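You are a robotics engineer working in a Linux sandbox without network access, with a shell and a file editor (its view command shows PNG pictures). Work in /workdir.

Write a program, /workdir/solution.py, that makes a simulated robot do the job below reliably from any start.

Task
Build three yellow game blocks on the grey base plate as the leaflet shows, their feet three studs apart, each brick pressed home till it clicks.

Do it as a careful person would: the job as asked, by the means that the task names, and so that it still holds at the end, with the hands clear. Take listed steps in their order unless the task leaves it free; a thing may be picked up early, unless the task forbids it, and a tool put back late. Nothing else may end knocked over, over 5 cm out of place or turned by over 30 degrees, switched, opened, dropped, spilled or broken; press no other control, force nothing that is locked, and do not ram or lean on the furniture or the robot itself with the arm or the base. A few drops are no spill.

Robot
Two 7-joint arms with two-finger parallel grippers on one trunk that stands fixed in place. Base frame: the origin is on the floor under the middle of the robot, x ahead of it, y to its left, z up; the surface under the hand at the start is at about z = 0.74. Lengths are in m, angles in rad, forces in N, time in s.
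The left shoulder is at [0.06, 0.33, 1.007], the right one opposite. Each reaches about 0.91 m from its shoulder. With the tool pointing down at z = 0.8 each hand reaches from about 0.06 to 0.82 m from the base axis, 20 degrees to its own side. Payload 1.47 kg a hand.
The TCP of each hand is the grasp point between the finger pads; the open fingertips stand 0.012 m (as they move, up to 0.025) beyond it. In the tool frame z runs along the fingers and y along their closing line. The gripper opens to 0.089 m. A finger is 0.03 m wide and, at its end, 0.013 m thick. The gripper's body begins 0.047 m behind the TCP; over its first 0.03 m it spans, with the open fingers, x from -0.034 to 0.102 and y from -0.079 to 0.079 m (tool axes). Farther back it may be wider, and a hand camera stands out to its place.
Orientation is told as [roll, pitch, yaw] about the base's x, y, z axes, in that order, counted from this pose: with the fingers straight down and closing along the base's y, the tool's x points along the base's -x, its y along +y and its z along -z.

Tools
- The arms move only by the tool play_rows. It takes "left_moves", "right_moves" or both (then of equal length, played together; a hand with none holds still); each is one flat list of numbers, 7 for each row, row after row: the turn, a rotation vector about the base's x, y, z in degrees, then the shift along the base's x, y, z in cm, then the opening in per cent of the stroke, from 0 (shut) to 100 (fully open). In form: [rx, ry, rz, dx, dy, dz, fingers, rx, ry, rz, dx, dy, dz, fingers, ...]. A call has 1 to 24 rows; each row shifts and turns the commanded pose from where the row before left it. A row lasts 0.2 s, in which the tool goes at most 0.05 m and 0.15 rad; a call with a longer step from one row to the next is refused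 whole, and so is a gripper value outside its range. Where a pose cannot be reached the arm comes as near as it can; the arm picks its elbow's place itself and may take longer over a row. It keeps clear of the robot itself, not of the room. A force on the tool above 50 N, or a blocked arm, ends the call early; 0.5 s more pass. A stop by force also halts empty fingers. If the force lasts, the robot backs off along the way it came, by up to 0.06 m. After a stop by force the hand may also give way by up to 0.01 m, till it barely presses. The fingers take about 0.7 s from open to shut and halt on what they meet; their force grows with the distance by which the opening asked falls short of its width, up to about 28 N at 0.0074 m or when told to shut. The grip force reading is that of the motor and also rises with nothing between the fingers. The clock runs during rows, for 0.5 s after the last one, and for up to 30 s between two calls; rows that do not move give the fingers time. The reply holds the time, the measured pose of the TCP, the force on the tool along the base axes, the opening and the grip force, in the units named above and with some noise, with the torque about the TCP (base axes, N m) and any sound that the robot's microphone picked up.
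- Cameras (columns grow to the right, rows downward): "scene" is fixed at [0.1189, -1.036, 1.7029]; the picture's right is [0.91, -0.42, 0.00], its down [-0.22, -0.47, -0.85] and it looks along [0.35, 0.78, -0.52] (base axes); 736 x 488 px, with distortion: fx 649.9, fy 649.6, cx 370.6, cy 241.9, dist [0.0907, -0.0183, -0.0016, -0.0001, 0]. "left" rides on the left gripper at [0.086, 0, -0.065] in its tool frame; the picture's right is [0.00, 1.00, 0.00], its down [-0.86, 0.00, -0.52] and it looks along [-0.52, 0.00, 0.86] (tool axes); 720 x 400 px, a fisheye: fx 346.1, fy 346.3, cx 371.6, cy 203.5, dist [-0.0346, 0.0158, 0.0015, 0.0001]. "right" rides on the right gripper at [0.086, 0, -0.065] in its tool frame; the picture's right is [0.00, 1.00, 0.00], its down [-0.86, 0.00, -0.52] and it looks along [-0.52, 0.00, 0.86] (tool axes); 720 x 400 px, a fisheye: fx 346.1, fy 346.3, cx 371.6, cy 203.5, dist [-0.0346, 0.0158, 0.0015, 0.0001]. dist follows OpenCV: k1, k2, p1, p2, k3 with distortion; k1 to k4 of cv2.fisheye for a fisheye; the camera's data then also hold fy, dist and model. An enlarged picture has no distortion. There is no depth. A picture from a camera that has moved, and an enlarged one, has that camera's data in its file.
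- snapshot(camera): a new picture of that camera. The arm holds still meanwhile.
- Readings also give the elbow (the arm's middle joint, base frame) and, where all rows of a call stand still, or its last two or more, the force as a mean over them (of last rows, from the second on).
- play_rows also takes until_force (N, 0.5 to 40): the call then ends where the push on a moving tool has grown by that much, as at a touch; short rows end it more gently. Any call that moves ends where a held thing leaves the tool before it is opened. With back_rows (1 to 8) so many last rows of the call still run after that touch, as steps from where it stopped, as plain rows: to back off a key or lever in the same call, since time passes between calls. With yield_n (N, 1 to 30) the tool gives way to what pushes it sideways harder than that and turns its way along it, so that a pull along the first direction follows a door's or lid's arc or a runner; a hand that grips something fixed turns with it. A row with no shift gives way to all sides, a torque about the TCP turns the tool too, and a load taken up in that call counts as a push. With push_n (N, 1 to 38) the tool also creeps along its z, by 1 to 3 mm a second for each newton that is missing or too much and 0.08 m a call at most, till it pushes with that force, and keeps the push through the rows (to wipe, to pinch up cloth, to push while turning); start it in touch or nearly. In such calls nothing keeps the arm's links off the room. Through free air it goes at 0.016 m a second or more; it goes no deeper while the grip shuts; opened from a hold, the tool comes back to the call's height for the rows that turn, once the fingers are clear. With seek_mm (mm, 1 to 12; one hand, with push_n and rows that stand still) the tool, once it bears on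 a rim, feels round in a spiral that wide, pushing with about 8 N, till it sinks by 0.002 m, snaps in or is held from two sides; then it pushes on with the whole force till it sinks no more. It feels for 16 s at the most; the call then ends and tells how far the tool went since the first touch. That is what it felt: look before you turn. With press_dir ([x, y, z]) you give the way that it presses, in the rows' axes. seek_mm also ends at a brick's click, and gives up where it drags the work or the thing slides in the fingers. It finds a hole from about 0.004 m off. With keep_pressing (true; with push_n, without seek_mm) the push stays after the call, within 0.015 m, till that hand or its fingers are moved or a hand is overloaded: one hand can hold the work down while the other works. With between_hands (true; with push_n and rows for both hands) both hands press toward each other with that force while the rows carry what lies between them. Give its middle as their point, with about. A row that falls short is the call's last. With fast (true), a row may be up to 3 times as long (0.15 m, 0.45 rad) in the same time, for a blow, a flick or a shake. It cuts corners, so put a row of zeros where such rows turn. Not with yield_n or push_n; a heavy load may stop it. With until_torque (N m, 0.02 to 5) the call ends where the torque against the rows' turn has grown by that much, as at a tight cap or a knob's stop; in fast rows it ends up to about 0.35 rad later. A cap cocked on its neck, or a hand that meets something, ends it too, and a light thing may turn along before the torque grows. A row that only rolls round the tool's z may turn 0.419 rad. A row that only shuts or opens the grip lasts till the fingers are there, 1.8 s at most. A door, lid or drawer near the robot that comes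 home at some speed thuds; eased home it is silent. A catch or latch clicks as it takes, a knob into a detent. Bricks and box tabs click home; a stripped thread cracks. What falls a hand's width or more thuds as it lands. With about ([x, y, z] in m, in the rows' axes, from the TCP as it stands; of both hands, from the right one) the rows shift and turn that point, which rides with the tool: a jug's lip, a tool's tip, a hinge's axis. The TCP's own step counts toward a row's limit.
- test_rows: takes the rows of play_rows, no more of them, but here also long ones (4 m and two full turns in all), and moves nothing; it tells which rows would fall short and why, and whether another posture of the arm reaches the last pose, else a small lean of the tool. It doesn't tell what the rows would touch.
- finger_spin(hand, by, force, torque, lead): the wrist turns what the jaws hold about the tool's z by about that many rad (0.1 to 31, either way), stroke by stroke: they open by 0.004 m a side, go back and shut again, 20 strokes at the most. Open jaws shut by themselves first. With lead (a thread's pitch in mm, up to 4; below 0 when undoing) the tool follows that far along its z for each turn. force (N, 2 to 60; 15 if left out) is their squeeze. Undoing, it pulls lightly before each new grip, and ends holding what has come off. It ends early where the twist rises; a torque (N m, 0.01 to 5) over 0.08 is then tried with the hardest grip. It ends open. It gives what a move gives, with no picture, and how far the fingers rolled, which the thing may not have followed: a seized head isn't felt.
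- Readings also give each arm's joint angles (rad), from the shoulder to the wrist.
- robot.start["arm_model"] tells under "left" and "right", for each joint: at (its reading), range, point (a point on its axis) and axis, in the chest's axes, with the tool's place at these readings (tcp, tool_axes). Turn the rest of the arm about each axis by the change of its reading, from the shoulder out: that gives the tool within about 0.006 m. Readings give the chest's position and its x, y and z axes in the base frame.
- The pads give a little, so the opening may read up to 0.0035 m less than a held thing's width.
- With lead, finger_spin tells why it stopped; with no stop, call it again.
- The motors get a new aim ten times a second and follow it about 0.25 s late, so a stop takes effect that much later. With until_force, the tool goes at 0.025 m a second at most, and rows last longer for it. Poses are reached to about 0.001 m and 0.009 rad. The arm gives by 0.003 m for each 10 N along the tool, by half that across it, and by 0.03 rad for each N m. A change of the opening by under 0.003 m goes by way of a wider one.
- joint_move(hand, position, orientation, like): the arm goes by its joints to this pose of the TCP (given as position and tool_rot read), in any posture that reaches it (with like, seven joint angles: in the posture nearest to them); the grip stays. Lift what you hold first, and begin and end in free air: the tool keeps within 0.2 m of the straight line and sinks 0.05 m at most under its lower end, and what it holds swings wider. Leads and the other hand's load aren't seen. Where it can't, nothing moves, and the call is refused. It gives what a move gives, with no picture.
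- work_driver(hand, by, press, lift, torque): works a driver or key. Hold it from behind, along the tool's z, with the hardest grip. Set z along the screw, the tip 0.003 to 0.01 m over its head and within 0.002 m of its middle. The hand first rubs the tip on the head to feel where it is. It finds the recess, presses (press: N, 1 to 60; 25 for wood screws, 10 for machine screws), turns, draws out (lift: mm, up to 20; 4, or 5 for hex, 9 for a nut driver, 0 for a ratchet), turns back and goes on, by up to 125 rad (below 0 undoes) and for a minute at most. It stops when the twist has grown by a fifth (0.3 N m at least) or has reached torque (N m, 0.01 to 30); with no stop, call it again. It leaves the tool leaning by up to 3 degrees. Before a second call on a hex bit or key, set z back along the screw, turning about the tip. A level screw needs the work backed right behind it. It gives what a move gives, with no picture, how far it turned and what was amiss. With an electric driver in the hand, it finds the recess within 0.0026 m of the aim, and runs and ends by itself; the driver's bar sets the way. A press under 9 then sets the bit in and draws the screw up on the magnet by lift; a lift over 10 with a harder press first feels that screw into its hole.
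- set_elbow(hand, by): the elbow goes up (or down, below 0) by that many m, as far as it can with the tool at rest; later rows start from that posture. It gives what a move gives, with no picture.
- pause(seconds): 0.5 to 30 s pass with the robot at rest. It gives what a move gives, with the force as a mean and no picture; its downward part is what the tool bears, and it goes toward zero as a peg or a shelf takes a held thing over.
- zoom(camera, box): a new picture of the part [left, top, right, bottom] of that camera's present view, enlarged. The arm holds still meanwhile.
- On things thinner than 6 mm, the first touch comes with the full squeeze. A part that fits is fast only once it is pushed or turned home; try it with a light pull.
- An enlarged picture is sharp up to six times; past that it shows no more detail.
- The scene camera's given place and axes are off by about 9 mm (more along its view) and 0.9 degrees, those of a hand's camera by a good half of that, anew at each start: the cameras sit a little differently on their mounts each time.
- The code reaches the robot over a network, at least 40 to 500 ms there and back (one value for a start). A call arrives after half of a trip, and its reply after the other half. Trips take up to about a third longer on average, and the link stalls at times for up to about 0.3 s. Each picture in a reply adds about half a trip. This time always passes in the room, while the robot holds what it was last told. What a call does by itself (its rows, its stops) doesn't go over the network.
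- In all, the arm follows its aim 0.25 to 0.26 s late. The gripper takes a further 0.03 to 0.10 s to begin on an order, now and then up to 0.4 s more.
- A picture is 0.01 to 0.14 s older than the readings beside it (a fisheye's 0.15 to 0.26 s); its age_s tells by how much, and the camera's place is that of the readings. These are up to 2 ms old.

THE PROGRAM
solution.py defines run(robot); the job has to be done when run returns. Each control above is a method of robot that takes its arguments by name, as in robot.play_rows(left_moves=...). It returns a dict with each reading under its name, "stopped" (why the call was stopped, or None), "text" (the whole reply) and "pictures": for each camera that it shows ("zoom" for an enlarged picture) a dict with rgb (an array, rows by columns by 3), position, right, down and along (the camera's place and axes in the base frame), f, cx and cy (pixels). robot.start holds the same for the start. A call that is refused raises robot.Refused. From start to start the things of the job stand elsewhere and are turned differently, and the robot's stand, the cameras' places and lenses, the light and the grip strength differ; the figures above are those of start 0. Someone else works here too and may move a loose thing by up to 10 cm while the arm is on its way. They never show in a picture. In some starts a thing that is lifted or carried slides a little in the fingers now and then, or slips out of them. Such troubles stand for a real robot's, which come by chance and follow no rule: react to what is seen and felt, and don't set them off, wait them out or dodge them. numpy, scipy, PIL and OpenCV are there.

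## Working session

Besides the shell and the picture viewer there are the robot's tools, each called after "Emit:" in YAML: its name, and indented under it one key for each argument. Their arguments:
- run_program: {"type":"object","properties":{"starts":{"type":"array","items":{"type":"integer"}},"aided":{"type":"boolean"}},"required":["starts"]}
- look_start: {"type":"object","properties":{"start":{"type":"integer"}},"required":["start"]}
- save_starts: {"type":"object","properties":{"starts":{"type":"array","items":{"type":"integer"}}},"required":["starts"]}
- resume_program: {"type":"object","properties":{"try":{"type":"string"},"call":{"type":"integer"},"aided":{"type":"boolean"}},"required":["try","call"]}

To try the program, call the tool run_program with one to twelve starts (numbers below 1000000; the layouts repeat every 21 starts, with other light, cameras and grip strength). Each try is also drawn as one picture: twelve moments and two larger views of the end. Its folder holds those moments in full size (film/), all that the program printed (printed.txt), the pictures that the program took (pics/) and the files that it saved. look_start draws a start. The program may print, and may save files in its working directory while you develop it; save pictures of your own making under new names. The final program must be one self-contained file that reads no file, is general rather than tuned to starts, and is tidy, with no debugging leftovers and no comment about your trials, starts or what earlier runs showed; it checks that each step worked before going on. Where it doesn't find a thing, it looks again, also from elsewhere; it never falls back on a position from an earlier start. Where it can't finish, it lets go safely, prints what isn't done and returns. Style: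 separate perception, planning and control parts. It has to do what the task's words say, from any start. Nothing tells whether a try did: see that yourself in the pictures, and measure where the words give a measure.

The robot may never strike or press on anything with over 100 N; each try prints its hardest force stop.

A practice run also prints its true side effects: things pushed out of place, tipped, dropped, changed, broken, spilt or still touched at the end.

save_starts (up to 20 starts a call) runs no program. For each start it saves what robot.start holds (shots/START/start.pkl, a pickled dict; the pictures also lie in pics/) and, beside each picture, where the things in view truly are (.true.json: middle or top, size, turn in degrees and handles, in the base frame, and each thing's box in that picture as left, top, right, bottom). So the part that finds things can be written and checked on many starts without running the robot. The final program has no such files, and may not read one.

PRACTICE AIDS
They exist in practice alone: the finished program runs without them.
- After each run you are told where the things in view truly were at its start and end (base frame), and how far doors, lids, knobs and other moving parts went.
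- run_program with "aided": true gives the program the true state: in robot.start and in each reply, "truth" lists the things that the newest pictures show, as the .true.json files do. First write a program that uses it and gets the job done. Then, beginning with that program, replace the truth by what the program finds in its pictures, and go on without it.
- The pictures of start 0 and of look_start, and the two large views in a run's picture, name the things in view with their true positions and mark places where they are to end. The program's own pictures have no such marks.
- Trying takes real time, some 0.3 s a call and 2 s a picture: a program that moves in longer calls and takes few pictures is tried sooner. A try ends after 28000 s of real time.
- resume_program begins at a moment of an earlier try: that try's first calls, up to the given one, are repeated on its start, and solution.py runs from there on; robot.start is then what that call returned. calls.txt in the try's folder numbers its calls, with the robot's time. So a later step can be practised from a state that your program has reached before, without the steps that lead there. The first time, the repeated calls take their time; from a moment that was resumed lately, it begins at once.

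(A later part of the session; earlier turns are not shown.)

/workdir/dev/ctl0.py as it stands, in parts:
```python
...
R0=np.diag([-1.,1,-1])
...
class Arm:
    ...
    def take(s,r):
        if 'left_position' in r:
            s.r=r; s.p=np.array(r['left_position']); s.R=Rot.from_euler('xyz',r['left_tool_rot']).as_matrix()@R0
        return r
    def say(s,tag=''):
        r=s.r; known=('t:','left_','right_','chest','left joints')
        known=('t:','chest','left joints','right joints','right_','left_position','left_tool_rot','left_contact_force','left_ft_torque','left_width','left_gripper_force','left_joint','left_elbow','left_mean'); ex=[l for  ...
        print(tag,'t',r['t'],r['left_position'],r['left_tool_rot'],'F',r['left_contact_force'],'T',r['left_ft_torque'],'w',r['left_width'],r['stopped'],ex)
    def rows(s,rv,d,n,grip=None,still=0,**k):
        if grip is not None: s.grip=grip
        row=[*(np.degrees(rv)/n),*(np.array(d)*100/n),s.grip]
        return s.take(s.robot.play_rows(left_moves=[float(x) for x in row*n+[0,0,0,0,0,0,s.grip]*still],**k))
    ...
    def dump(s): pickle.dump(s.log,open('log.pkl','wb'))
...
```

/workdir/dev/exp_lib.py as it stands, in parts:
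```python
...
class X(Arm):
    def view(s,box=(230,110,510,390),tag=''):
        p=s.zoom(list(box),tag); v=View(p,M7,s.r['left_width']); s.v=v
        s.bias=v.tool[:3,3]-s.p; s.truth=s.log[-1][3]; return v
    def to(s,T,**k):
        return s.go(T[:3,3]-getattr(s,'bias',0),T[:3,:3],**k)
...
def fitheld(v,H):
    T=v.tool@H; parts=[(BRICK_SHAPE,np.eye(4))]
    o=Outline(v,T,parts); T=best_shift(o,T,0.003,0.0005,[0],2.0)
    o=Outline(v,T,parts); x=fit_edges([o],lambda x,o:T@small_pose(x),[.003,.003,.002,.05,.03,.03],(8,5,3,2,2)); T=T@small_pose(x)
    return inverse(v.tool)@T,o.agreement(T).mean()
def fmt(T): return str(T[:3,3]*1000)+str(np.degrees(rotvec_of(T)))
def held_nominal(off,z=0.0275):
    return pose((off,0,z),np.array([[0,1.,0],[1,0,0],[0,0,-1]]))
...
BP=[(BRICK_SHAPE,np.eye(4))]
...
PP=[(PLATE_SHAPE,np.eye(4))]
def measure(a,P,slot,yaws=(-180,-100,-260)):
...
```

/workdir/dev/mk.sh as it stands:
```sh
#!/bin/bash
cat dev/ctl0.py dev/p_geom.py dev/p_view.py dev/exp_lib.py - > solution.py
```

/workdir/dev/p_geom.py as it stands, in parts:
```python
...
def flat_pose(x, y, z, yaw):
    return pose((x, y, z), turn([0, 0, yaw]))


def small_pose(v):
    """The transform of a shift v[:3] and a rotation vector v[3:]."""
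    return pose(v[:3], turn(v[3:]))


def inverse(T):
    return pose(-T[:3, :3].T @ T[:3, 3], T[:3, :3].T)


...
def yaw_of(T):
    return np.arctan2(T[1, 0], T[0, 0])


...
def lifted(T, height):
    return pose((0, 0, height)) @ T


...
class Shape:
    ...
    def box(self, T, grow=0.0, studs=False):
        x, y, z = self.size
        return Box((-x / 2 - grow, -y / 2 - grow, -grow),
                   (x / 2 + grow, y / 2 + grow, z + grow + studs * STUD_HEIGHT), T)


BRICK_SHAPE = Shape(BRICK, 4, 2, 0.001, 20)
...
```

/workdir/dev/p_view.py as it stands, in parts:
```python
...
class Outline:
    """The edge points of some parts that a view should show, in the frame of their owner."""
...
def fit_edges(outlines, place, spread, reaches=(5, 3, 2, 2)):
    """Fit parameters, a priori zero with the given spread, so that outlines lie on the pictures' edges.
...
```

Emit:
resume_program:
  try: "runs/007_start7"
  call: 20

```text
start 7: the program ran to its end; ended at 86 s after 51 calls; force stops 0; side effects: block set is still touched; picture: runs/011_start7/film.png
truly, at the start (base frame, m): grey base plate middle [0.536, 0.332, 0.742], turned 91.0 degrees; yellow two-by-four brick middle [0.599, 0.202, 0.746], turned -159.0 degrees; yellow two-by-four brick middle [0.6, 0.357, 0.746], turned 77.0 degrees; yellow two-by-four brick middle [0.659, 0.389, 0.746], turned -117.0 degrees; yellow two-by-four brick middle [0.742, 0.534, 0.746], turned 20.0 degrees; yellow two-by-four brick middle [0.679, 0.476, 0.746], turned -176.0 degrees; yellow two-by-four brick middle [0.455, 0.15, 0.746], turned -77.0 degrees; yellow two-by-four brick middle [0.447, 0.267, 0.746], turned -18.0 degrees; yellow two-by-four brick middle [0.493, 0.471, 0.746],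 turned 11.0 degrees; yellow two-by-four brick middle [0.667, 0.264, 0.746], turned -42.0 degrees; yellow two-by-four brick middle [0.515, 0.522, 0.746], turned -41.0 degrees; yellow two-by-four brick middle [0.762, 0.467, 0.746], turned -28.0 degrees; yellow two-by-four brick middle [0.693, 0.15, 0.746], turned -67.0 degrees; yellow two-by-four brick middle [0.599, 0.281, 0.746], turned 165.0 degrees; yellow two-by-four brick middle [0.678, 0.314, 0.746], turned 88.0 degrees; yellow two-by-four brick middle [0.736, 0.299, 0.746], turned 43.0 degrees
truly, at the end (base frame, m): grey base plate middle [0.536, 0.332, 0.742], turned 91.0 degrees; yellow two-by-four brick middle [0.599, 0.202, 0.746], turned -159.0 degrees; yellow two-by-four brick middle [0.6, 0.357, 0.746], turned 77.0 degrees; yellow two-by-four brick middle [0.659, 0.389, 0.746], turned -117.0 degrees; yellow two-by-four brick middle [0.742, 0.534, 0.746], turned 20.0 degrees; yellow two-by-four brick middle [0.679, 0.476, 0.746], turned -176.0 degrees; yellow two-by-four brick middle [0.455, 0.15, 0.746], turned -77.0 degrees; yellow two-by-four brick middle [0.447, 0.267, 0.746], turned -18.0 degrees; yellow two-by-four brick middle [0.493, 0.471, 0.746], turned 11.0 degrees; yellow two-by-four brick middle [0.667, 0.264, 0.746], turned -42.0 degrees; yellow two-by-four brick middle [0.515, 0.522, 0.746], turned -41.0 degrees; yellow two-by-four brick middle [0.762, 0.467, 0.746], turned -28.0 degrees; yellow two-by-four brick middle [0.693, 0.15, 0.746], turned -67.0 degrees; yellow two-by-four brick middle [0.524, 0.277, 0.786], turned 91.0 degrees; yellow two-by-four brick middle [0.678, 0.314, 0.746], turned 88.0 degrees; yellow two-by-four brick middle [0.736, 0.299, 0.746], turned 43.0 degrees
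plain
[[ 0.2 -0.2 -0.  -0.  -0.6 -0.3  0.1 -0.4 -0.2 -0.7 -0.8 -0.7 -1.3 -2. ]
 [-0.3  0.2 -0.7  0.1  0.1 -0.4 -0.7 -1.1 -0.8 -0.4 -0.1  0.3  0.4 -0.3]
 [-0.2  0.3 -0.5  0.2  1.4  2.   1.6  1.4  1.4  1.2  1.5  1.2  0.4  1.3]
 [-1.4 -6.  -1.7 -1.8 -7.8 -7.  -8.1 -6.  -0.7 -0.3  0.3 -6.4  0.8 -2.9]
 [10.   9.   9.  11.   9.   9.   9.   9.   9.   9.   9.   9.   9.   9. ]
 [ 5.   7.   7.   5.   5.   5.   5.   5.   5.   5.   5.   5.   5.   5. ]
 [ 2.7  3.7  2.2  4.4  2.5  4.6  2.8  2.   2.8  2.3  2.9  3.1  2.8  5.4]]
yield
[[ 0.4  0.6  0.3 -0.2  0.1  0.5  0.3  0.3  0.2  0.2  0.2  0.6  0.5  0.3]
 [ 0.1  0.2 -0.2  0.1  0.4 -0.3 -0.1 -0.1  0.1 -0.1  0.2  0.6  0.2  0.3]
 [-0.2 -0.2  0.5  0.3  0.1  0.2 -0.2  0.4  0.1 -0.2  0.1  0.3 -0.1 -0.5]
 [ 1.8  1.3 -2.2 -5.3 -1.2  0.3 -6.8 -4.4 -7.  -5.5 -2.4 -5.9 -6.5 -2. ]
 [ 9.   9.   9.   9.   9.   9.   9.   8.   8.   9.   9.   9.   9.   8. ]
 [ 5.   7.   7.   7.   7.   7.   7.   7.   7.   5.   7.   7.   7.   7. ]
 [ 2.   2.8  1.7  3.2  3.6  2.8  2.7  1.6  2.3  1.4  0.9  3.9  2.1  1.7]]
yieldslow
[[ 0.1 -0.4  0.2  0.4  0.2 -0.6 -0.1 -0.3 -0.4 -0.9 -0.4 -0.9 -0.9 -0.7]
 [ 0.3 -0.3 -0.5  0.2  0.1 -0.6 -0.7 -0.5 -0.7 -0.3 -0.3 -0.1 -0.7 -0.4]
 [ 0.   0.6  0.6  0.6 -0.3  0.6  0.3  0.7  0.6  0.9  0.9  0.5  0.5  0.9]
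 [-0.3  3.3 -5.4  0.1  2.8  4.3  5.8  2.7 -4.8  1.8 -4.3  0.3  0.3 -2.3]
 [ 8.   9.   9.   9.   9.   9.   9.   8.   8.   8.   8.   9.   9.   9. ]
 [ 7.   7.   7.   7.   7.   7.   7.   7.   5.   5.   5.   7.   5.   7. ]
 [ 3.   1.7  3.1  1.3  1.9  3.9  3.   1.1  4.4  1.4  2.2  5.8  2.   2.1]]
[[ 0.2  0.3  0.2  0.2 -0.1 -0.1 -0.3 -0.3]
 [-0.3 -0.   0.4 -0.1  0.3  0.5  0.2 -0.4]
 [-0.5 -0.4 -0.2  0.1 -0.4  0.6 -0.1 -0.1]
 [-2.9  1.5  5.   4.9 -0.8  1.4 -1.7 -2.2]
 [-2.  -2.  -2.  -2.  -2.  -2.  -2.  -2. ]
 [ 0.   0.   0.   0.   0.   0.   0.   0. ]
 [80.5 81.4 82.2 83.  83.8 84.7 85.5 86.3]]
```

```bash
cd /workdir; cat >> dev/exp_lib.py <<'EOF'
def jm(a,T):
    p=T[:3,3]-a.bias; rpy=Rot.from_matrix(T[:3,:3]@R0.T).as_euler('xyz')
    a.take(a.robot.joint_move(hand='left',position=[float(x) for x in p],orientation=[float(x) for x in rpy],like=a.r['left_joint angles']))
def fitz(v,B,z):
    B=B.copy(); B[2,3]=z; o=Outline(v,B,BP); x=fit_edges([o],lambda x,o:B@small_pose(x),[.003,.003,1e-5,.01,.01,.03],(8,5,3,2,2)); return B@small_pose(x)
def plate(v,P,H,parts=PP):
    bx=[BRICK_SHAPE.box(v.tool@H,0.001,True)]; o=Outline(v,P,parts,bx); x=fit_edges([o],lambda x,o:P@small_pose(x),[.003,.003,1e-5,1e-5,1e-5,.03],(8,5,3,2,2)); return P@small_pose(x)
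def sounds(a):
    known=('t:','chest','left joints','right joints','right_','left_position','left_tool_rot','left_contact_force','left_ft_torque','left_width','left_gripper_force','left_joint','left_elbow','left_mean','stopped','left_still')
    return [l for l in a.r['text'].split('\n') if not l.startswith(known)]
EOF
dev/mk.sh <<'EOF'
def run(robot):
    a=X(robot); a.grip=0
    P=flat_pose(0.5349,0.3313,0.7398,np.radians(91.4)); slot=flat_pose(-0.056,0.008,0.0032,np.pi)
    v=a.view(); H=held_nominal(0); H,q=fitheld(v,H); P=plate(v,P,H)
    for k in range(10):
        T=P@slot@inverse(H); jm(a,lifted(T,0.004))
        a.rows(np.zeros(3),[0,0,-0.0035],2,still=2,yield_n=30); F=a.r['left_contact_force']
        v=a.view(); P=plate(v,P,H); B=fitz(v,v.tool@H,0.7398+0.0049); z0=a.p[2]
        if F[2]>0.8 or k==0: H=inverse(v.tool)@B
        print('try',k,fmt(inverse(P@slot)@B),F,'H',fmt(inverse(held_nominal(0))@H))
        for i in range(3):
            a.rows(np.zeros(3),[0,0,-0.0025],2,still=2,yield_n=30); print('   ',np.round((a.p[2]-z0)*1000,1),a.r['left_contact_force'],sounds(a))
        if z0-a.p[2]>0.0007:
            for i in range(4):
                a.rows(np.zeros(3),[0,0,-0.0025],2,still=2,yield_n=30); print('   +',np.round((a.p[2]-z0)*1000,1),a.r['left_contact_force'],sounds(a))
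            a.rows(np.zeros(3),[0,0,0.0175],6); a.say('relax')
            a.rows(np.zeros(3),[0,0,0],4,grip=44); a.rows(np.zeros(3),[0,0,0.03],4,still=3)
            measure(a,P,slot,(-180,-100)); break
        v=a.view(); P=plate(v,P,H); B=fitz(v,v.tool@H,0.7398+0.0049); print('  loaded',fmt(inverse(P@slot)@B))
        a.rows(np.zeros(3),[0,0,0.011],4,still=2,yield_n=30); v=a.view(); P=plate(v,P,H)
    a.dump()
EOF
```

```text
(no output)
```

Emit:
resume_program:
  try: "runs/007_start7"
  call: 20
  aided: true

```text
start 7: the program ran to its end; ended at 119 s after 91 calls; force stops 0; side effects: block set is still touched; picture: runs/012_start7/film.png
truly, at the start (base frame, m): grey base plate middle [0.536, 0.332, 0.742], turned 91.0 degrees; yellow two-by-four brick middle [0.599, 0.202, 0.746], turned -159.0 degrees; yellow two-by-four brick middle [0.6, 0.357, 0.746], turned 77.0 degrees; yellow two-by-four brick middle [0.659, 0.389, 0.746], turned -117.0 degrees; yellow two-by-four brick middle [0.742, 0.534, 0.746], turned 20.0 degrees; yellow two-by-four brick middle [0.679, 0.476, 0.746], turned -176.0 degrees; yellow two-by-four brick middle [0.455, 0.15, 0.746], turned -77.0 degrees; yellow two-by-four brick middle [0.447, 0.267, 0.746], turned -18.0 degrees; yellow two-by-four brick middle [0.493, 0.471, 0.746], turned 11.0 degrees; yellow two-by-four brick middle [0.667, 0.264, 0.746], turned -42.0 degrees; yellow two-by-four brick middle [0.515, 0.522, 0.746], turned -41.0 degrees; yellow two-by-four brick middle [0.762, 0.467, 0.746], turned -28.0 degrees; yellow two-by-four brick middle [0.693, 0.15, 0.746], turned -67.0 degrees; yellow two-by-four brick middle [0.599, 0.281, 0.746], turned 165.0 degrees; yellow two-by-four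 brick middle [0.678, 0.314, 0.746], turned 88.0 degrees; yellow two-by-four brick middle [0.736, 0.299, 0.746], turned 43.0 degrees
truly, at the end (base frame, m): grey base plate middle [0.536, 0.334, 0.742], turned 89.0 degrees; yellow two-by-four brick middle [0.599, 0.202, 0.746], turned -159.0 degrees; yellow two-by-four brick middle [0.6, 0.357, 0.746], turned 77.0 degrees; yellow two-by-four brick middle [0.659, 0.389, 0.746], turned -117.0 degrees; yellow two-by-four brick middle [0.679, 0.476, 0.746], turned -176.0 degrees; yellow two-by-four brick middle [0.455, 0.15, 0.746], turned -77.0 degrees; yellow two-by-four brick middle [0.447, 0.267, 0.746], turned -18.0 degrees; yellow two-by-four brick middle [0.493, 0.471, 0.746], turned 11.0 degrees; yellow two-by-four brick middle [0.667, 0.264, 0.746], turned -42.0 degrees; yellow two-by-four brick middle [0.515, 0.522, 0.746], turned -41.0 degrees; yellow two-by-four brick middle [0.762, 0.467, 0.746], turned -28.0 degrees; yellow two-by-four brick middle [0.693, 0.15, 0.746], turned -67.0 degrees; yellow two-by-four brick middle [0.529, 0.277, 0.752], turned 89.0 degrees; yellow two-by-four brick middle [0.678, 0.314, 0.746], turned 88.0 degrees; yellow two-by-four brick middle [0.736, 0.299, 0.746], turned 43.0 degrees; pin cap middle [0.495, 0.082, 0.752], turned 90.0 degrees
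try 0 [0.23 0.92 1.7 ][-0.06  0.11 -0.08] [0.0, -0.8, -0.2] H [-0.06 -0.22  0.1 ][-1.07 -0.22  0.09]
    0.2 [0.4, 0.0, 5.6] []
    0.2 [-3.3, 0.1, 9.7] []
    -0.4 [-3.0, 0.3, 12.0] []
  loaded [0.23 1.44 1.7 ][-0.35  0.13 -0.42]
try 1 [0.27 1.7  1.7 ][-0.3   0.07  1.07] [-0.7, 0.9, 1.2] H [-0.05  0.42  0.85][-1.34 -0.22  0.08]
    0.0 [-0.1, 0.1, 5.2] []
    0.0 [-2.9, 0.1, 10.6] []
    0.0 [-4.3, 1.0, 16.0] []
  loaded [0.31 1.64 1.7 ][-0.38  0.1   0.91]
try 2 [ 0.06 -0.07  1.7 ][-0.02  0.09 -0.09] [0.4, 0.6, 2.5] H [-0.06  0.09  0.61][-1.59 -0.19  0.07]
    -0.1 [-1.0, 0.5, 8.6] []
    -0.1 [-3.6, 0.5, 12.3] []
    0.0 [-4.9, 0.1, 16.4] []
  loaded [0.94 1.62 1.7 ][-0.16  0.18 -0.04]
try 3 [0.84 1.14 1.7 ][-0.32  0.19  0.71] [0.3, 0.6, 2.3] H [-0.1   0.22  0.89][-1.88 -0.11  0.06]
    -0.1 [-2.1, -0.7, 5.7] []
    -0.1 [-3.7, -0.2, 12.2] []
    0.1 [-5.0, 0.0, 15.5] []
  loaded [0.91 1.19 1.7 ][-0.46  0.21  0.83]
try 4 [0.97 1.23 1.7 ][-0.17  0.13  0.56] [-1.2, 0.0, 3.7] H [-0.11 -0.09  0.69][-2.19 -0.02  0.12]
    0.0 [-3.1, 0.3, 8.3] []
    0.0 [-3.4, 0.4, 12.1] []
    -0.3 [-3.8, 0.4, 16.5] []
  loaded [0.97 1.36 1.7 ][-0.2   0.22  0.63]
try 5 [0.29 1.36 1.7 ][-0.53  0.06  0.91] [-0.6, 0.5, 2.4] H [-0.11 -0.01  0.97][-2.54 -0.01  0.36]
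    0.0 [-1.7, 0.8, 7.1] []
    -0.2 [-3.3, 0.5, 13.0] []
    -0.2 [-4.1, -0.2, 16.3] []
  loaded [0.46 3.54 1.7 ][-0.4   0.08  1.51]
try 6 [0.51 0.06 1.7 ][-0.05  0.13 -0.17] [-0.9, -1.8, 3.1] H [-0.16 -0.03  1.03][-2.8   0.15  0.16]
    0.0 [-1.7, -0.4, 8.4] []
    0.0 [-4.2, -0.3, 11.5] []
    0.0 [-4.0, 0.9, 15.0] []
  loaded [0.59 0.07 1.7 ][-0.11  0.33 -0.29]
try 7 [-0.07 -0.22  1.7 ][-0.34  0.19 -0.11] [0.2, 1.1, 2.3] H [-0.14 -0.08  1.03][-3.02  0.2  -0.  ]
    0.0 [-1.5, -0.2, 5.7] []
    0.0 [-3.7, -0.2, 12.7] []
    -0.1 [-3.7, -0.4, 15.8] []
  loaded [0.75 1.42 1.7 ][-0.19  0.29  0.26]
try 8 [-0.04  0.42  1.7 ][0.07 0.1  0.35] [-0.5, -0.4, 2.8] H [-0.15 -0.15  1.08][-3.14  0.22  0.21]
    0.0 [-1.0, 0.0, 7.3] []
    0.0 [-3.1, 0.6, 12.9] []
    -0.2 [-4.4, -0.1, 17.2] []
  loaded [0.88 1.99 1.7 ][0.18 0.06 0.39]
try 9 [0.79 1.03 1.7 ][-0.17  0.19 -0.16] [-0.2, -0.3, 2.5] H [-0.16 -0.4   0.94][-3.41  0.28  0.16]
    0.0 [-2.1, 0.4, 6.2] []
    0.1 [-2.7, 0.3, 12.4] []
    0.1 [-4.9, 0.0, 15.9] []
  loaded [0.76 1.32 1.7 ][-0.23  0.23 -0.19]
```

```bash
cd /workdir; cat runs/012_start7/printed.txt | cut -c1-200 | head -40
```

```text
try 0 [0.23 0.92 1.7 ][-0.06  0.11 -0.08] [0.0, -0.8, -0.2] H [-0.06 -0.22  0.1 ][-1.07 -0.22  0.09]
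    0.2 [0.4, 0.0, 5.6] []
    0.2 [-3.3, 0.1, 9.7] []
    -0.4 [-3.0, 0.3, 12.0] []
  loaded [0.23 1.44 1.7 ][-0.35  0.13 -0.42]
try 1 [0.27 1.7  1.7 ][-0.3   0.07  1.07] [-0.7, 0.9, 1.2] H [-0.05  0.42  0.85][-1.34 -0.22  0.08]
    0.0 [-0.1, 0.1, 5.2] []
    0.0 [-2.9, 0.1, 10.6] []
    0.0 [-4.3, 1.0, 16.0] []
  loaded [0.31 1.64 1.7 ][-0.38  0.1   0.91]
try 2 [ 0.06 -0.07  1.7 ][-0.02  0.09 -0.09] [0.4, 0.6, 2.5] H [-0.06  0.09  0.61][-1.59 -0.19  0.07]
    -0.1 [-1.0, 0.5, 8.6] []
    -0.1 [-3.6, 0.5, 12.3] []
    0.0 [-4.9, 0.1, 16.4] []
  loaded [0.94 1.62 1.7 ][-0.16  0.18 -0.04]
try 3 [0.84 1.14 1.7 ][-0.32  0.19  0.71] [0.3, 0.6, 2.3] H [-0.1   0.22  0.89][-1.88 -0.11  0.06]
    -0.1 [-2.1, -0.7, 5.7] []
    -0.1 [-3.7, -0.2, 12.2] []
    0.1 [-5.0, 0.0, 15.5] []
  loaded [0.91 1.19 1.7 ][-0.46  0.21  0.83]
try 4 [0.97 1.23 1.7 ][-0.17  0.13  0.56] [-1.2, 0.0, 3.7] H [-0.11 -0.09  0.69][-2.19 -0.02  0.12]
    0.0 [-3.1, 0.3, 8.3] []
    0.0 [-3.4, 0.4, 12.1] []
    -0.3 [-3.8, 0.4, 16.5] []
  loaded [0.97 1.36 1.7 ][-0.2   0.22  0.63]
try 5 [0.29 1.36 1.7 ][-0.53  0.06  0.91] [-0.6, 0.5, 2.4] H [-0.11 -0.01  0.97][-2.54 -0.01  0.36]
    0.0 [-1.7, 0.8, 7.1] []
    -0.2 [-3.3, 0.5, 13.0] []
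    -0.2 [-4.1, -0.2, 16.3] []
  loaded [0.46 3.54 1.7 ][-0.4   0.08  1.51]
try 6 [0.51 0.06 1.7 ][-0.05  0.13 -0.17] [-0.9, -1.8, 3.1] H [-0.16 -0.03  1.03][-2.8   0.15  0.16]
    0.0 [-1.7, -0.4, 8.4] []
    0.0 [-4.2, -0.3, 11.5] []
    0.0 [-4.0, 0.9, 15.0] []
  loaded [0.59 0.07 1.7 ][-0.11  0.33 -0.29]
try 7 [-0.07 -0.22  1.7 ][-0.34  0.19 -0.11] [0.2, 1.1, 2.3] H [-0.14 -0.08  1.03][-3.02  0.2  -0.  ]
    0.0 [-1.5, -0.2, 5.7] []
    0.0 [-3.7, -0.2, 12.7] []
    -0.1 [-3.7, -0.4, 15.8] []
  loaded [0.75 1.42 1.7 ][-0.19  0.29  0.26]
```

```bash
cd /workdir; cat >> dev/exp_lib.py <<'EOF'
def fitz(v,B,z):
    B=B.copy(); B[2,3]=z; o=Outline(v,B,BP); x=fit_edges([o],lambda x,o:B@small_pose(x),[.003,.003,1e-5,1e-4,1e-4,.03],(8,5,3,2,2)); return B@small_pose(x)
def level(B): return flat_pose(*B[:3,3],yaw_of(B))
def mf(a): return np.array(a.r.get('left_mean force',a.r['left_contact_force']))
EOF
dev/mk.sh <<'EOF'
def run(robot):
    a=X(robot); a.grip=50
    a.rows(np.zeros(3),[0,0,0.0015],1,still=2)
    a.rows(np.zeros(3),[0,0,0],1,grip=0); a.rows(np.zeros(3),[0,0,0],2); v=a.view()
    B=fitz(v,level(v.tool@held_nominal(0)),0.7398); H=inverse(v.tool)@B; print('H',fmt(inverse(held_nominal(0))@H))
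    P=flat_pose(0.5349,0.3313,0.7398,np.radians(91.4)); slot=flat_pose(-0.056,0.008,0.0032,np.pi)
    a.rows(np.zeros(3),[0,0,0.03],3); T=P@slot@inverse(H); a.to(lifted(T,0.03)); a.to(lifted(T,0.005),still=2)
    v=a.view(); P=plate(v,P,H)
    for k in range(10):
        T=P@slot@inverse(H); jm(a,lifted(T,0.004))
        a.rows(np.zeros(3),[0,0,-0.0024],1,still=3,yield_n=30)
        v=a.view(); P=plate(v,P,H); B=fitz(v,v.tool@H,(v.tool@H)[2,3]); e=inverse(P@slot)@B
        print('try',k,fmt(e),'pred',fmt(inverse(P@slot)@v.tool@H),mf(a))
        if np.abs(e[:2,3]).max()<0.00022 and abs(yaw_of(e))<0.005: break
    z0=a.p.copy()
    for i in range(7):
        a.rows(np.zeros(3),[-0.0007,0.0001,-0.0018],1,still=4,yield_n=30); v=a.view(); B=fitz(v,v.tool@H,(v.tool@H)[2,3]); P=plate(v,P,H)
        print('   ',np.round((a.p-z0)*1000,1),mf(a),sounds(a),fmt(inverse(P@slot)@B),fmt(inverse(H)@inverse(v.tool)@B))
    a.dump()
EOF
```

```text
(no output)
```

Emit:
resume_program:
  try: "runs/007_start7"
  call: 8

```text
start 7: the program ran to its end; ended at 40 s after 25 calls; force stops 0; side effects: block set is still touched; picture: runs/013_start7/film.png
truly, at the start (base frame, m): grey base plate middle [0.536, 0.332, 0.742], turned 91.0 degrees; yellow two-by-four brick middle [0.599, 0.202, 0.746], turned -159.0 degrees; yellow two-by-four brick middle [0.6, 0.357, 0.746], turned 77.0 degrees; yellow two-by-four brick middle [0.659, 0.389, 0.746], turned -117.0 degrees; yellow two-by-four brick middle [0.742, 0.534, 0.746], turned 20.0 degrees; yellow two-by-four brick middle [0.679, 0.476, 0.746], turned -176.0 degrees; yellow two-by-four brick middle [0.455, 0.15, 0.746], turned -77.0 degrees; yellow two-by-four brick middle [0.447, 0.267, 0.746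], turned -18.0 degrees; yellow two-by-four brick middle [0.493, 0.471, 0.746], turned 11.0 degrees; yellow two-by-four brick middle [0.667, 0.264, 0.746], turned -42.0 degrees; yellow two-by-four brick middle [0.515, 0.522, 0.746], turned -41.0 degrees; yellow two-by-four brick middle [0.762, 0.467, 0.746], turned -28.0 degrees; yellow two-by-four brick middle [0.693, 0.15, 0.746], turned -67.0 degrees; yellow two-by-four brick middle [0.599, 0.281, 0.746], turned 165.0 degrees; yellow two-by-four brick middle [0.678, 0.314, 0.746], turned 88.0 degrees; yellow two-by-four brick middle [0.736, 0.299, 0.746], turned 43.0 degrees
truly, at the end (base frame, m): grey base plate middle [0.536, 0.331, 0.742], turned 91.0 degrees; yellow two-by-four brick middle [0.599, 0.202, 0.746], turned -159.0 degrees; yellow two-by-four brick middle [0.6, 0.357, 0.746], turned 77.0 degrees; yellow two-by-four brick middle [0.659, 0.389, 0.746], turned -117.0 degrees; yellow two-by-four brick middle [0.742, 0.534, 0.746], turned 20.0 degrees; yellow two-by-four brick middle [0.679, 0.476, 0.746], turned -176.0 degrees; yellow two-by-four brick middle [0.455, 0.15, 0.746], turned -77.0 degrees; yellow two-by-four brick middle [0.447, 0.267, 0.746], turned -18.0 degrees; yellow two-by-four brick middle [0.493, 0.471, 0.746], turned 11.0 degrees; yellow two-by-four brick middle [0.667, 0.264, 0.746], turned -42.0 degrees; yellow two-by-four brick middle [0.515, 0.522, 0.746], turned -41.0 degrees; yellow two-by-four brick middle [0.762, 0.467, 0.746], turned -28.0 degrees; yellow two-by-four brick middle [0.693, 0.15, 0.746], turned -67.0 degrees; yellow two-by-four brick middle [0.529, 0.275, 0.75], turned 92.0 degrees; yellow two-by-four brick middle [0.678, 0.314, 0.746], turned 88.0 degrees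; yellow two-by-four brick middle [0.736, 0.299, 0.746], turned 43.0 degrees
H [-0.04 -0.54 -0.7 ][-0.4  -0.   -0.28]
try 0 [ 0.02 -0.11  1.45][0.03 0.21 0.1 ] pred [ 0.06 -0.11  1.45][ 0.03  0.21 -0.01] [ 0.19 -0.1   0.66]
    [-0.1  0.  -0.1] [-0.1   0.2   3.54] [] [ 0.01 -0.16  1.27][0.15 0.18 0.18] [-0.03 -0.   -0.  ][-0.    0.    0.18]
    [ 0.   0.  -0.2] [-1.97 -0.24  7.67] [] [ 0.03 -0.16  1.18][0.15 0.19 0.18] [-0.03 -0.   -0.  ][-0.    0.    0.16]
    [-0.1  0.  -0.2] [-1.08  0.18  9.22] [] [ 0.08 -0.01  1.37][0.29 0.19 0.18] [-0.02  0.   -0.  ][-0.    0.    0.18]
    [-0.1  0.  -0.3] [-0.92  0.07 12.37] [] [ 0.06 -0.08  1.22][0.45 0.17 0.16] [-0.01 -0.01 -0.  ][-0.    0.    0.17]
    [-0.1  0.  -0.5] [-2.95  0.09 16.18] [] [ 0.01 -0.24  0.97][0.49 0.22 0.11] [-0.03 -0.16 -0.  ][-0.   -0.    0.14]
    [ 0.   0.  -0.8] [-1.65 -0.04 17.38] [] [-0.03 -0.38  0.73][0.65 0.22 0.01] [-0.07 -0.33 -0.  ][-0.    0.    0.08]
    [ 0.   0.  -1.5] [-1.31 -0.2  18.99] [] [ 0.01 -1.2  -0.14][ 0.82  0.18 -0.04] [-0.02 -1.24  0.  ][-0.   -0.    0.03]
```

```bash
cd /workdir; cat runs/013_start7/printed.txt | cut -c1-200 | head -8;  cat runs/013_start7/calls.txt | tr '\n' ';'
```

```text
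H [-0.04 -0.54 -0.7 ][-0.4  -0.   -0.28]
try 0 [ 0.02 -0.11  1.45][0.03 0.21 0.1 ] pred [ 0.06 -0.11  1.45][ 0.03  0.21 -0.01] [ 0.19 -0.1   0.66]
    [-0.1  0.  -0.1] [-0.1   0.2   3.54] [] [ 0.01 -0.16  1.27][0.15 0.18 0.18] [-0.03 -0.   -0.  ][-0.    0.    0.18]
    [ 0.   0.  -0.2] [-1.97 -0.24  7.67] [] [ 0.03 -0.16  1.18][0.15 0.19 0.18] [-0.03 -0.   -0.  ][-0.    0.    0.16]
    [-0.1  0.  -0.2] [-1.08  0.18  9.22] [] [ 0.08 -0.01  1.37][0.29 0.19 0.18] [-0.02  0.   -0.  ][-0.    0.    0.18]
    [-0.1  0.  -0.3] [-0.92  0.07 12.37] [] [ 0.06 -0.08  1.22][0.45 0.17 0.16] [-0.01 -0.01 -0.  ][-0.    0.    0.17]
    [-0.1  0.  -0.5] [-2.95  0.09 16.18] [] [ 0.01 -0.24  0.97][0.49 0.22 0.11] [-0.03 -0.16 -0.  ][-0.   -0.    0.14]
    [ 0.   0.  -0.8] [-1.65 -0.04 17.38] [] [-0.03 -0.38  0.73][0.65 0.22 0.01] [-0.07 -0.33 -0.  ][-0.    0.    0.08]
1 3.0 s play_rows;2 6.0 s play_rows;3 9.0 s play_rows;4 9.1 s zoom;5 11.8 s play_rows;6 13.4 s play_rows;7 13.5 s zoom;8 15.1 s play_rows;9 16.3 s play_rows;10 17.8 s play_rows;11 18.8 s play_rows;12 18.9 s zoom;13 20.3 s play_rows;14 23.1 s play_rows;15 24.3 s play_rows;16 24.4 s zoom;17 25.4 s joint_move;18 26.8 s play_rows;19 26.9 s zoom;20 28.6 s play_rows;21 28.8 s zoom;22 30.6 s play_rows;23 30.7 s zoom;24 32.4 s play_rows;25 32.5 s zoom;26 34.3 s play_rows;27 34.4 s zoom;28 36.2 s play_rows;29 36.3 s zoom;30 38.0 s play_rows;31 38.1 s zoom;32 39.9 s play_rows;33 40.0 s zoom;
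```

```bash
cd /workdir && ls dev runs && cat dev/mk.sh && cat dev/ctl0.py && cat dev/exp_lib.py
```

```text
dev:
cal7.pkl
ctl0.py
exp_lib.py
mk.sh
p_geom.py
p_view.py
t2.py
t_cal.py
t_held.py
util.py

runs:
002_start0
003_start1
004_start1
005_start7
006_start8
007_start7
008_start7
009_start7
010_start7
011_start7
012_start7
013_start7
#!/bin/bash
cat dev/ctl0.py dev/p_geom.py dev/p_view.py dev/exp_lib.py - > solution.py
import numpy as np, pickle
from scipy.spatial.transform import Rotation as Rot
R0=np.diag([-1.,1,-1])
def toolR(yaw,pitch=0,roll=0):
    return Rot.from_euler('z',yaw,degrees=True).as_matrix()@R0@Rot.from_euler('xy',[roll,pitch],degrees=True).as_matrix()
class Arm:
    def __init__(s,robot):
        s.robot=robot; s.grip=100; s.take(robot.start); s.log=[]
    def take(s,r):
        if 'left_position' in r:
            s.r=r; s.p=np.array(r['left_position']); s.R=Rot.from_euler('xyz',r['left_tool_rot']).as_matrix()@R0
        return r
    def say(s,tag=''):
        r=s.r; known=('t:','left_','right_','chest','left joints')
        known=('t:','chest','left joints','right joints','right_','left_position','left_tool_rot','left_contact_force','left_ft_torque','left_width','left_gripper_force','left_joint','left_elbow','left_mean'); ex=[l for l in r['text'].split('\n') if not l.startswith(known)]
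        print(tag,'t',r['t'],r['left_position'],r['left_tool_rot'],'F',r['left_contact_force'],'T',r['left_ft_torque'],'w',r['left_width'],r['stopped'],ex)
    def rows(s,rv,d,n,grip=None,still=0,**k):
        if grip is not None: s.grip=grip
        row=[*(np.degrees(rv)/n),*(np.array(d)*100/n),s.grip]
        return s.take(s.robot.play_rows(left_moves=[float(x) for x in row*n+[0,0,0,0,0,0,s.grip]*still],**k))
    def go(s,p,R=None,grip=None,step=0.03,still=0,**k):
        R=s.R if R is None else R
        rv=Rot.from_matrix(R@s.R.T).as_rotvec(); d=np.array(p)-s.p
        n=int(max(1,np.ceil(np.linalg.norm(d)/step),np.ceil(np.linalg.norm(rv)/0.14)))
        return s.rows(rv,d,n,grip,still,**k)
    def zoom(s,box,tag=''):
        r=s.robot.zoom(camera='left',box=box); p=r['pictures']['zoom']; s.log.append((tag,p,{k:v for k,v in s.r.items() if k!='pictures'},r.get('truth'))); return p
    def snap(s,tag='',cam='left'):
        r=s.robot.snapshot(camera=cam); p=r['pictures'][cam]; s.log.append((tag,p,{k:v for k,v in s.r.items() if k!='pictures'},r.get('truth'))); return p
    def dump(s): pickle.dump(s.log,open('log.pkl','wb'))
def park(robot):
    p=np.array(robot.start['right_position']); d=(np.array([0.42,-0.33,1.05])-p)/12*100
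    robot.play_rows(right_moves=[0,0,0,*d,100]*12)

M7=np.array([[-0.008743, -0.855051, -0.518471, 0.084462], [0.99996, -0.008494, -0.002854, -0.000242], [-0.001963, -0.518475, 0.855091, -0.063807], [0.0, 0.0, 0.0, 1.0]])
np.set_printoptions(precision=2,suppress=True,linewidth=150)
class X(Arm):
    def view(s,box=(230,110,510,390),tag=''):
        p=s.zoom(list(box),tag); v=View(p,M7,s.r['left_width']); s.v=v
        s.bias=v.tool[:3,3]-s.p; s.truth=s.log[-1][3]; return v
    def to(s,T,**k):
        return s.go(T[:3,3]-getattr(s,'bias',0),T[:3,:3],**k)
def fitflat(v,T,parts,reach=0.003,boxes=()):
    o=Outline(v,T,parts,boxes); T=best_shift(o,T,reach,0.0007,np.radians([-2,-1,0,1,2]),2.0)
    o=Outline(v,T,parts,boxes); x=fit_edges([o],lambda x,o:T@small_pose(x),[.003,.003,.0001,1e-4,1e-4,.03]); T=T@small_pose(x)
    return T,o.agreement(T).mean()
def fitheld(v,H):
    T=v.tool@H; parts=[(BRICK_SHAPE,np.eye(4))]
    o=Outline(v,T,parts); T=best_shift(o,T,0.003,0.0005,[0],2.0)
    o=Outline(v,T,parts); x=fit_edges([o],lambda x,o:T@small_pose(x),[.003,.003,.002,.05,.03,.03],(8,5,3,2,2)); T=T@small_pose(x)
    return inverse(v.tool)@T,o.agreement(T).mean()
def fmt(T): return str(T[:3,3]*1000)+str(np.degrees(rotvec_of(T)))
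def held_nominal(off,z=0.0275):
    return pose((off,0,z),np.array([[0,1.,0],[1,0,0],[0,0,-1]]))
def toolfor(B,H,near):
    c=[B@flat_pose(0,0,0,a)@inverse(H) for a in (0,np.pi)]
    return min(c,key=lambda T:np.linalg.norm(rotvec_of(T[:3,:3]@near.T)))
BP=[(BRICK_SHAPE,np.eye(4))]
def pick(a,c,yaw,off=0.0):
    B=flat_pose(*c,0.74,np.radians(yaw)); H=held_nominal(off)
    T=toolfor(B,H,toolR(-180)); a.to(lifted(T,0.06)); a.to(lifted(T,0.025),grip=50,still=3); v=a.view()
    B,q=fitflat(v,B,BP); T=toolfor(B,H,a.R); a.to(T,step=0.01); a.say('down')
    a.rows(np.zeros(3),[0,0,0],1,grip=0); a.say('shut'); v=a.view(); print('H on table',fmt(inverse(H)@fitheld(v,H)[0]),'pred',fmt(inverse(H)@inverse(v.tool)@B))
    a.rows(np.zeros(3),[0,0,0.03],3); v=a.view(); H2,q=fitheld(v,H); print('H lifted',fmt(inverse(H)@H2),q); return H2
PP=[(PLATE_SHAPE,np.eye(4))]
def measure(a,P,slot,yaws=(-180,-100,-260)):
    vs=[]
    for y in yaws:
        a.to(pose((P@slot)[:3,3]+[0,0,0.05],toolR(y)),grip=100,still=3); vs.append(a.view())
    B=P@slot; bx=[BRICK_SHAPE.box(B,0.002,True)]
    P,q=fitflat(vs[0],P,PP,boxes=bx); oo=[Outline(v,P,PP,bx) for v in vs]; x=fit_edges(oo,lambda x,o:P@small_pose(x),[.003]*3+[.03]*3); P=P@small_pose(x)
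    B=P@slot; oo=[Outline(v,B,BP) for v in vs]; x=fit_edges(oo,lambda x,o:B@small_pose(x),[.003]*3+[.05]*3,(8,6,4,3,2,2))
    print('measured rel',fmt(small_pose(x)),[round(float(o.agreement(B@small_pose(x)).mean()),2) for o in oo],'P',fmt(P))
    print([(t['centre'],t['foot_top_z']) for t in a.truth if t['centre'][2]!=0.746]); return P
def jm(a,T):
    p=T[:3,3]-a.bias; rpy=Rot.from_matrix(T[:3,:3]@R0.T).as_euler('xyz')
    a.take(a.robot.joint_move(hand='left',position=[float(x) for x in p],orientation=[float(x) for x in rpy],like=a.r['left_joint angles']))
def fitz(v,B,z):
    B=B.copy(); B[2,3]=z; o=Outline(v,B,BP); x=fit_edges([o],lambda x,o:B@small_pose(x),[.003,.003,1e-5,.01,.01,.03],(8,5,3,2,2)); return B@small_pose(x)
def plate(v,P,H,parts=PP):
    bx=[BRICK_SHAPE.box(v.tool@H,0.001,True)]; o=Outline(v,P,parts,bx); x=fit_edges([o],lambda x,o:P@small_pose(x),[.003,.003,1e-5,1e-5,1e-5,.03],(8,5,3,2,2)); return P@small_pose(x)
def sounds(a):
    known=('t:','chest','left joints','right joints','right_','left_position','left_tool_rot','left_contact_force','left_ft_torque','left_width','left_gripper_force','left_joint','left_elbow','left_mean','stopped','left_still')
    return [l for l in a.r['text'].split('\n') if not l.startswith(known)]
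def fitz(v,B,z):
    B=B.copy(); B[2,3]=z; o=Outline(v,B,BP); x=fit_edges([o],lambda x,o:B@small_pose(x),[.003,.003,1e-5,1e-4,1e-4,.03],(8,5,3,2,2)); return B@small_pose(x)
def level(B): return flat_pose(*B[:3,3],yaw_of(B))
def mf(a): return np.array(a.r.get('left_mean force',a.r['left_contact_force']))
```

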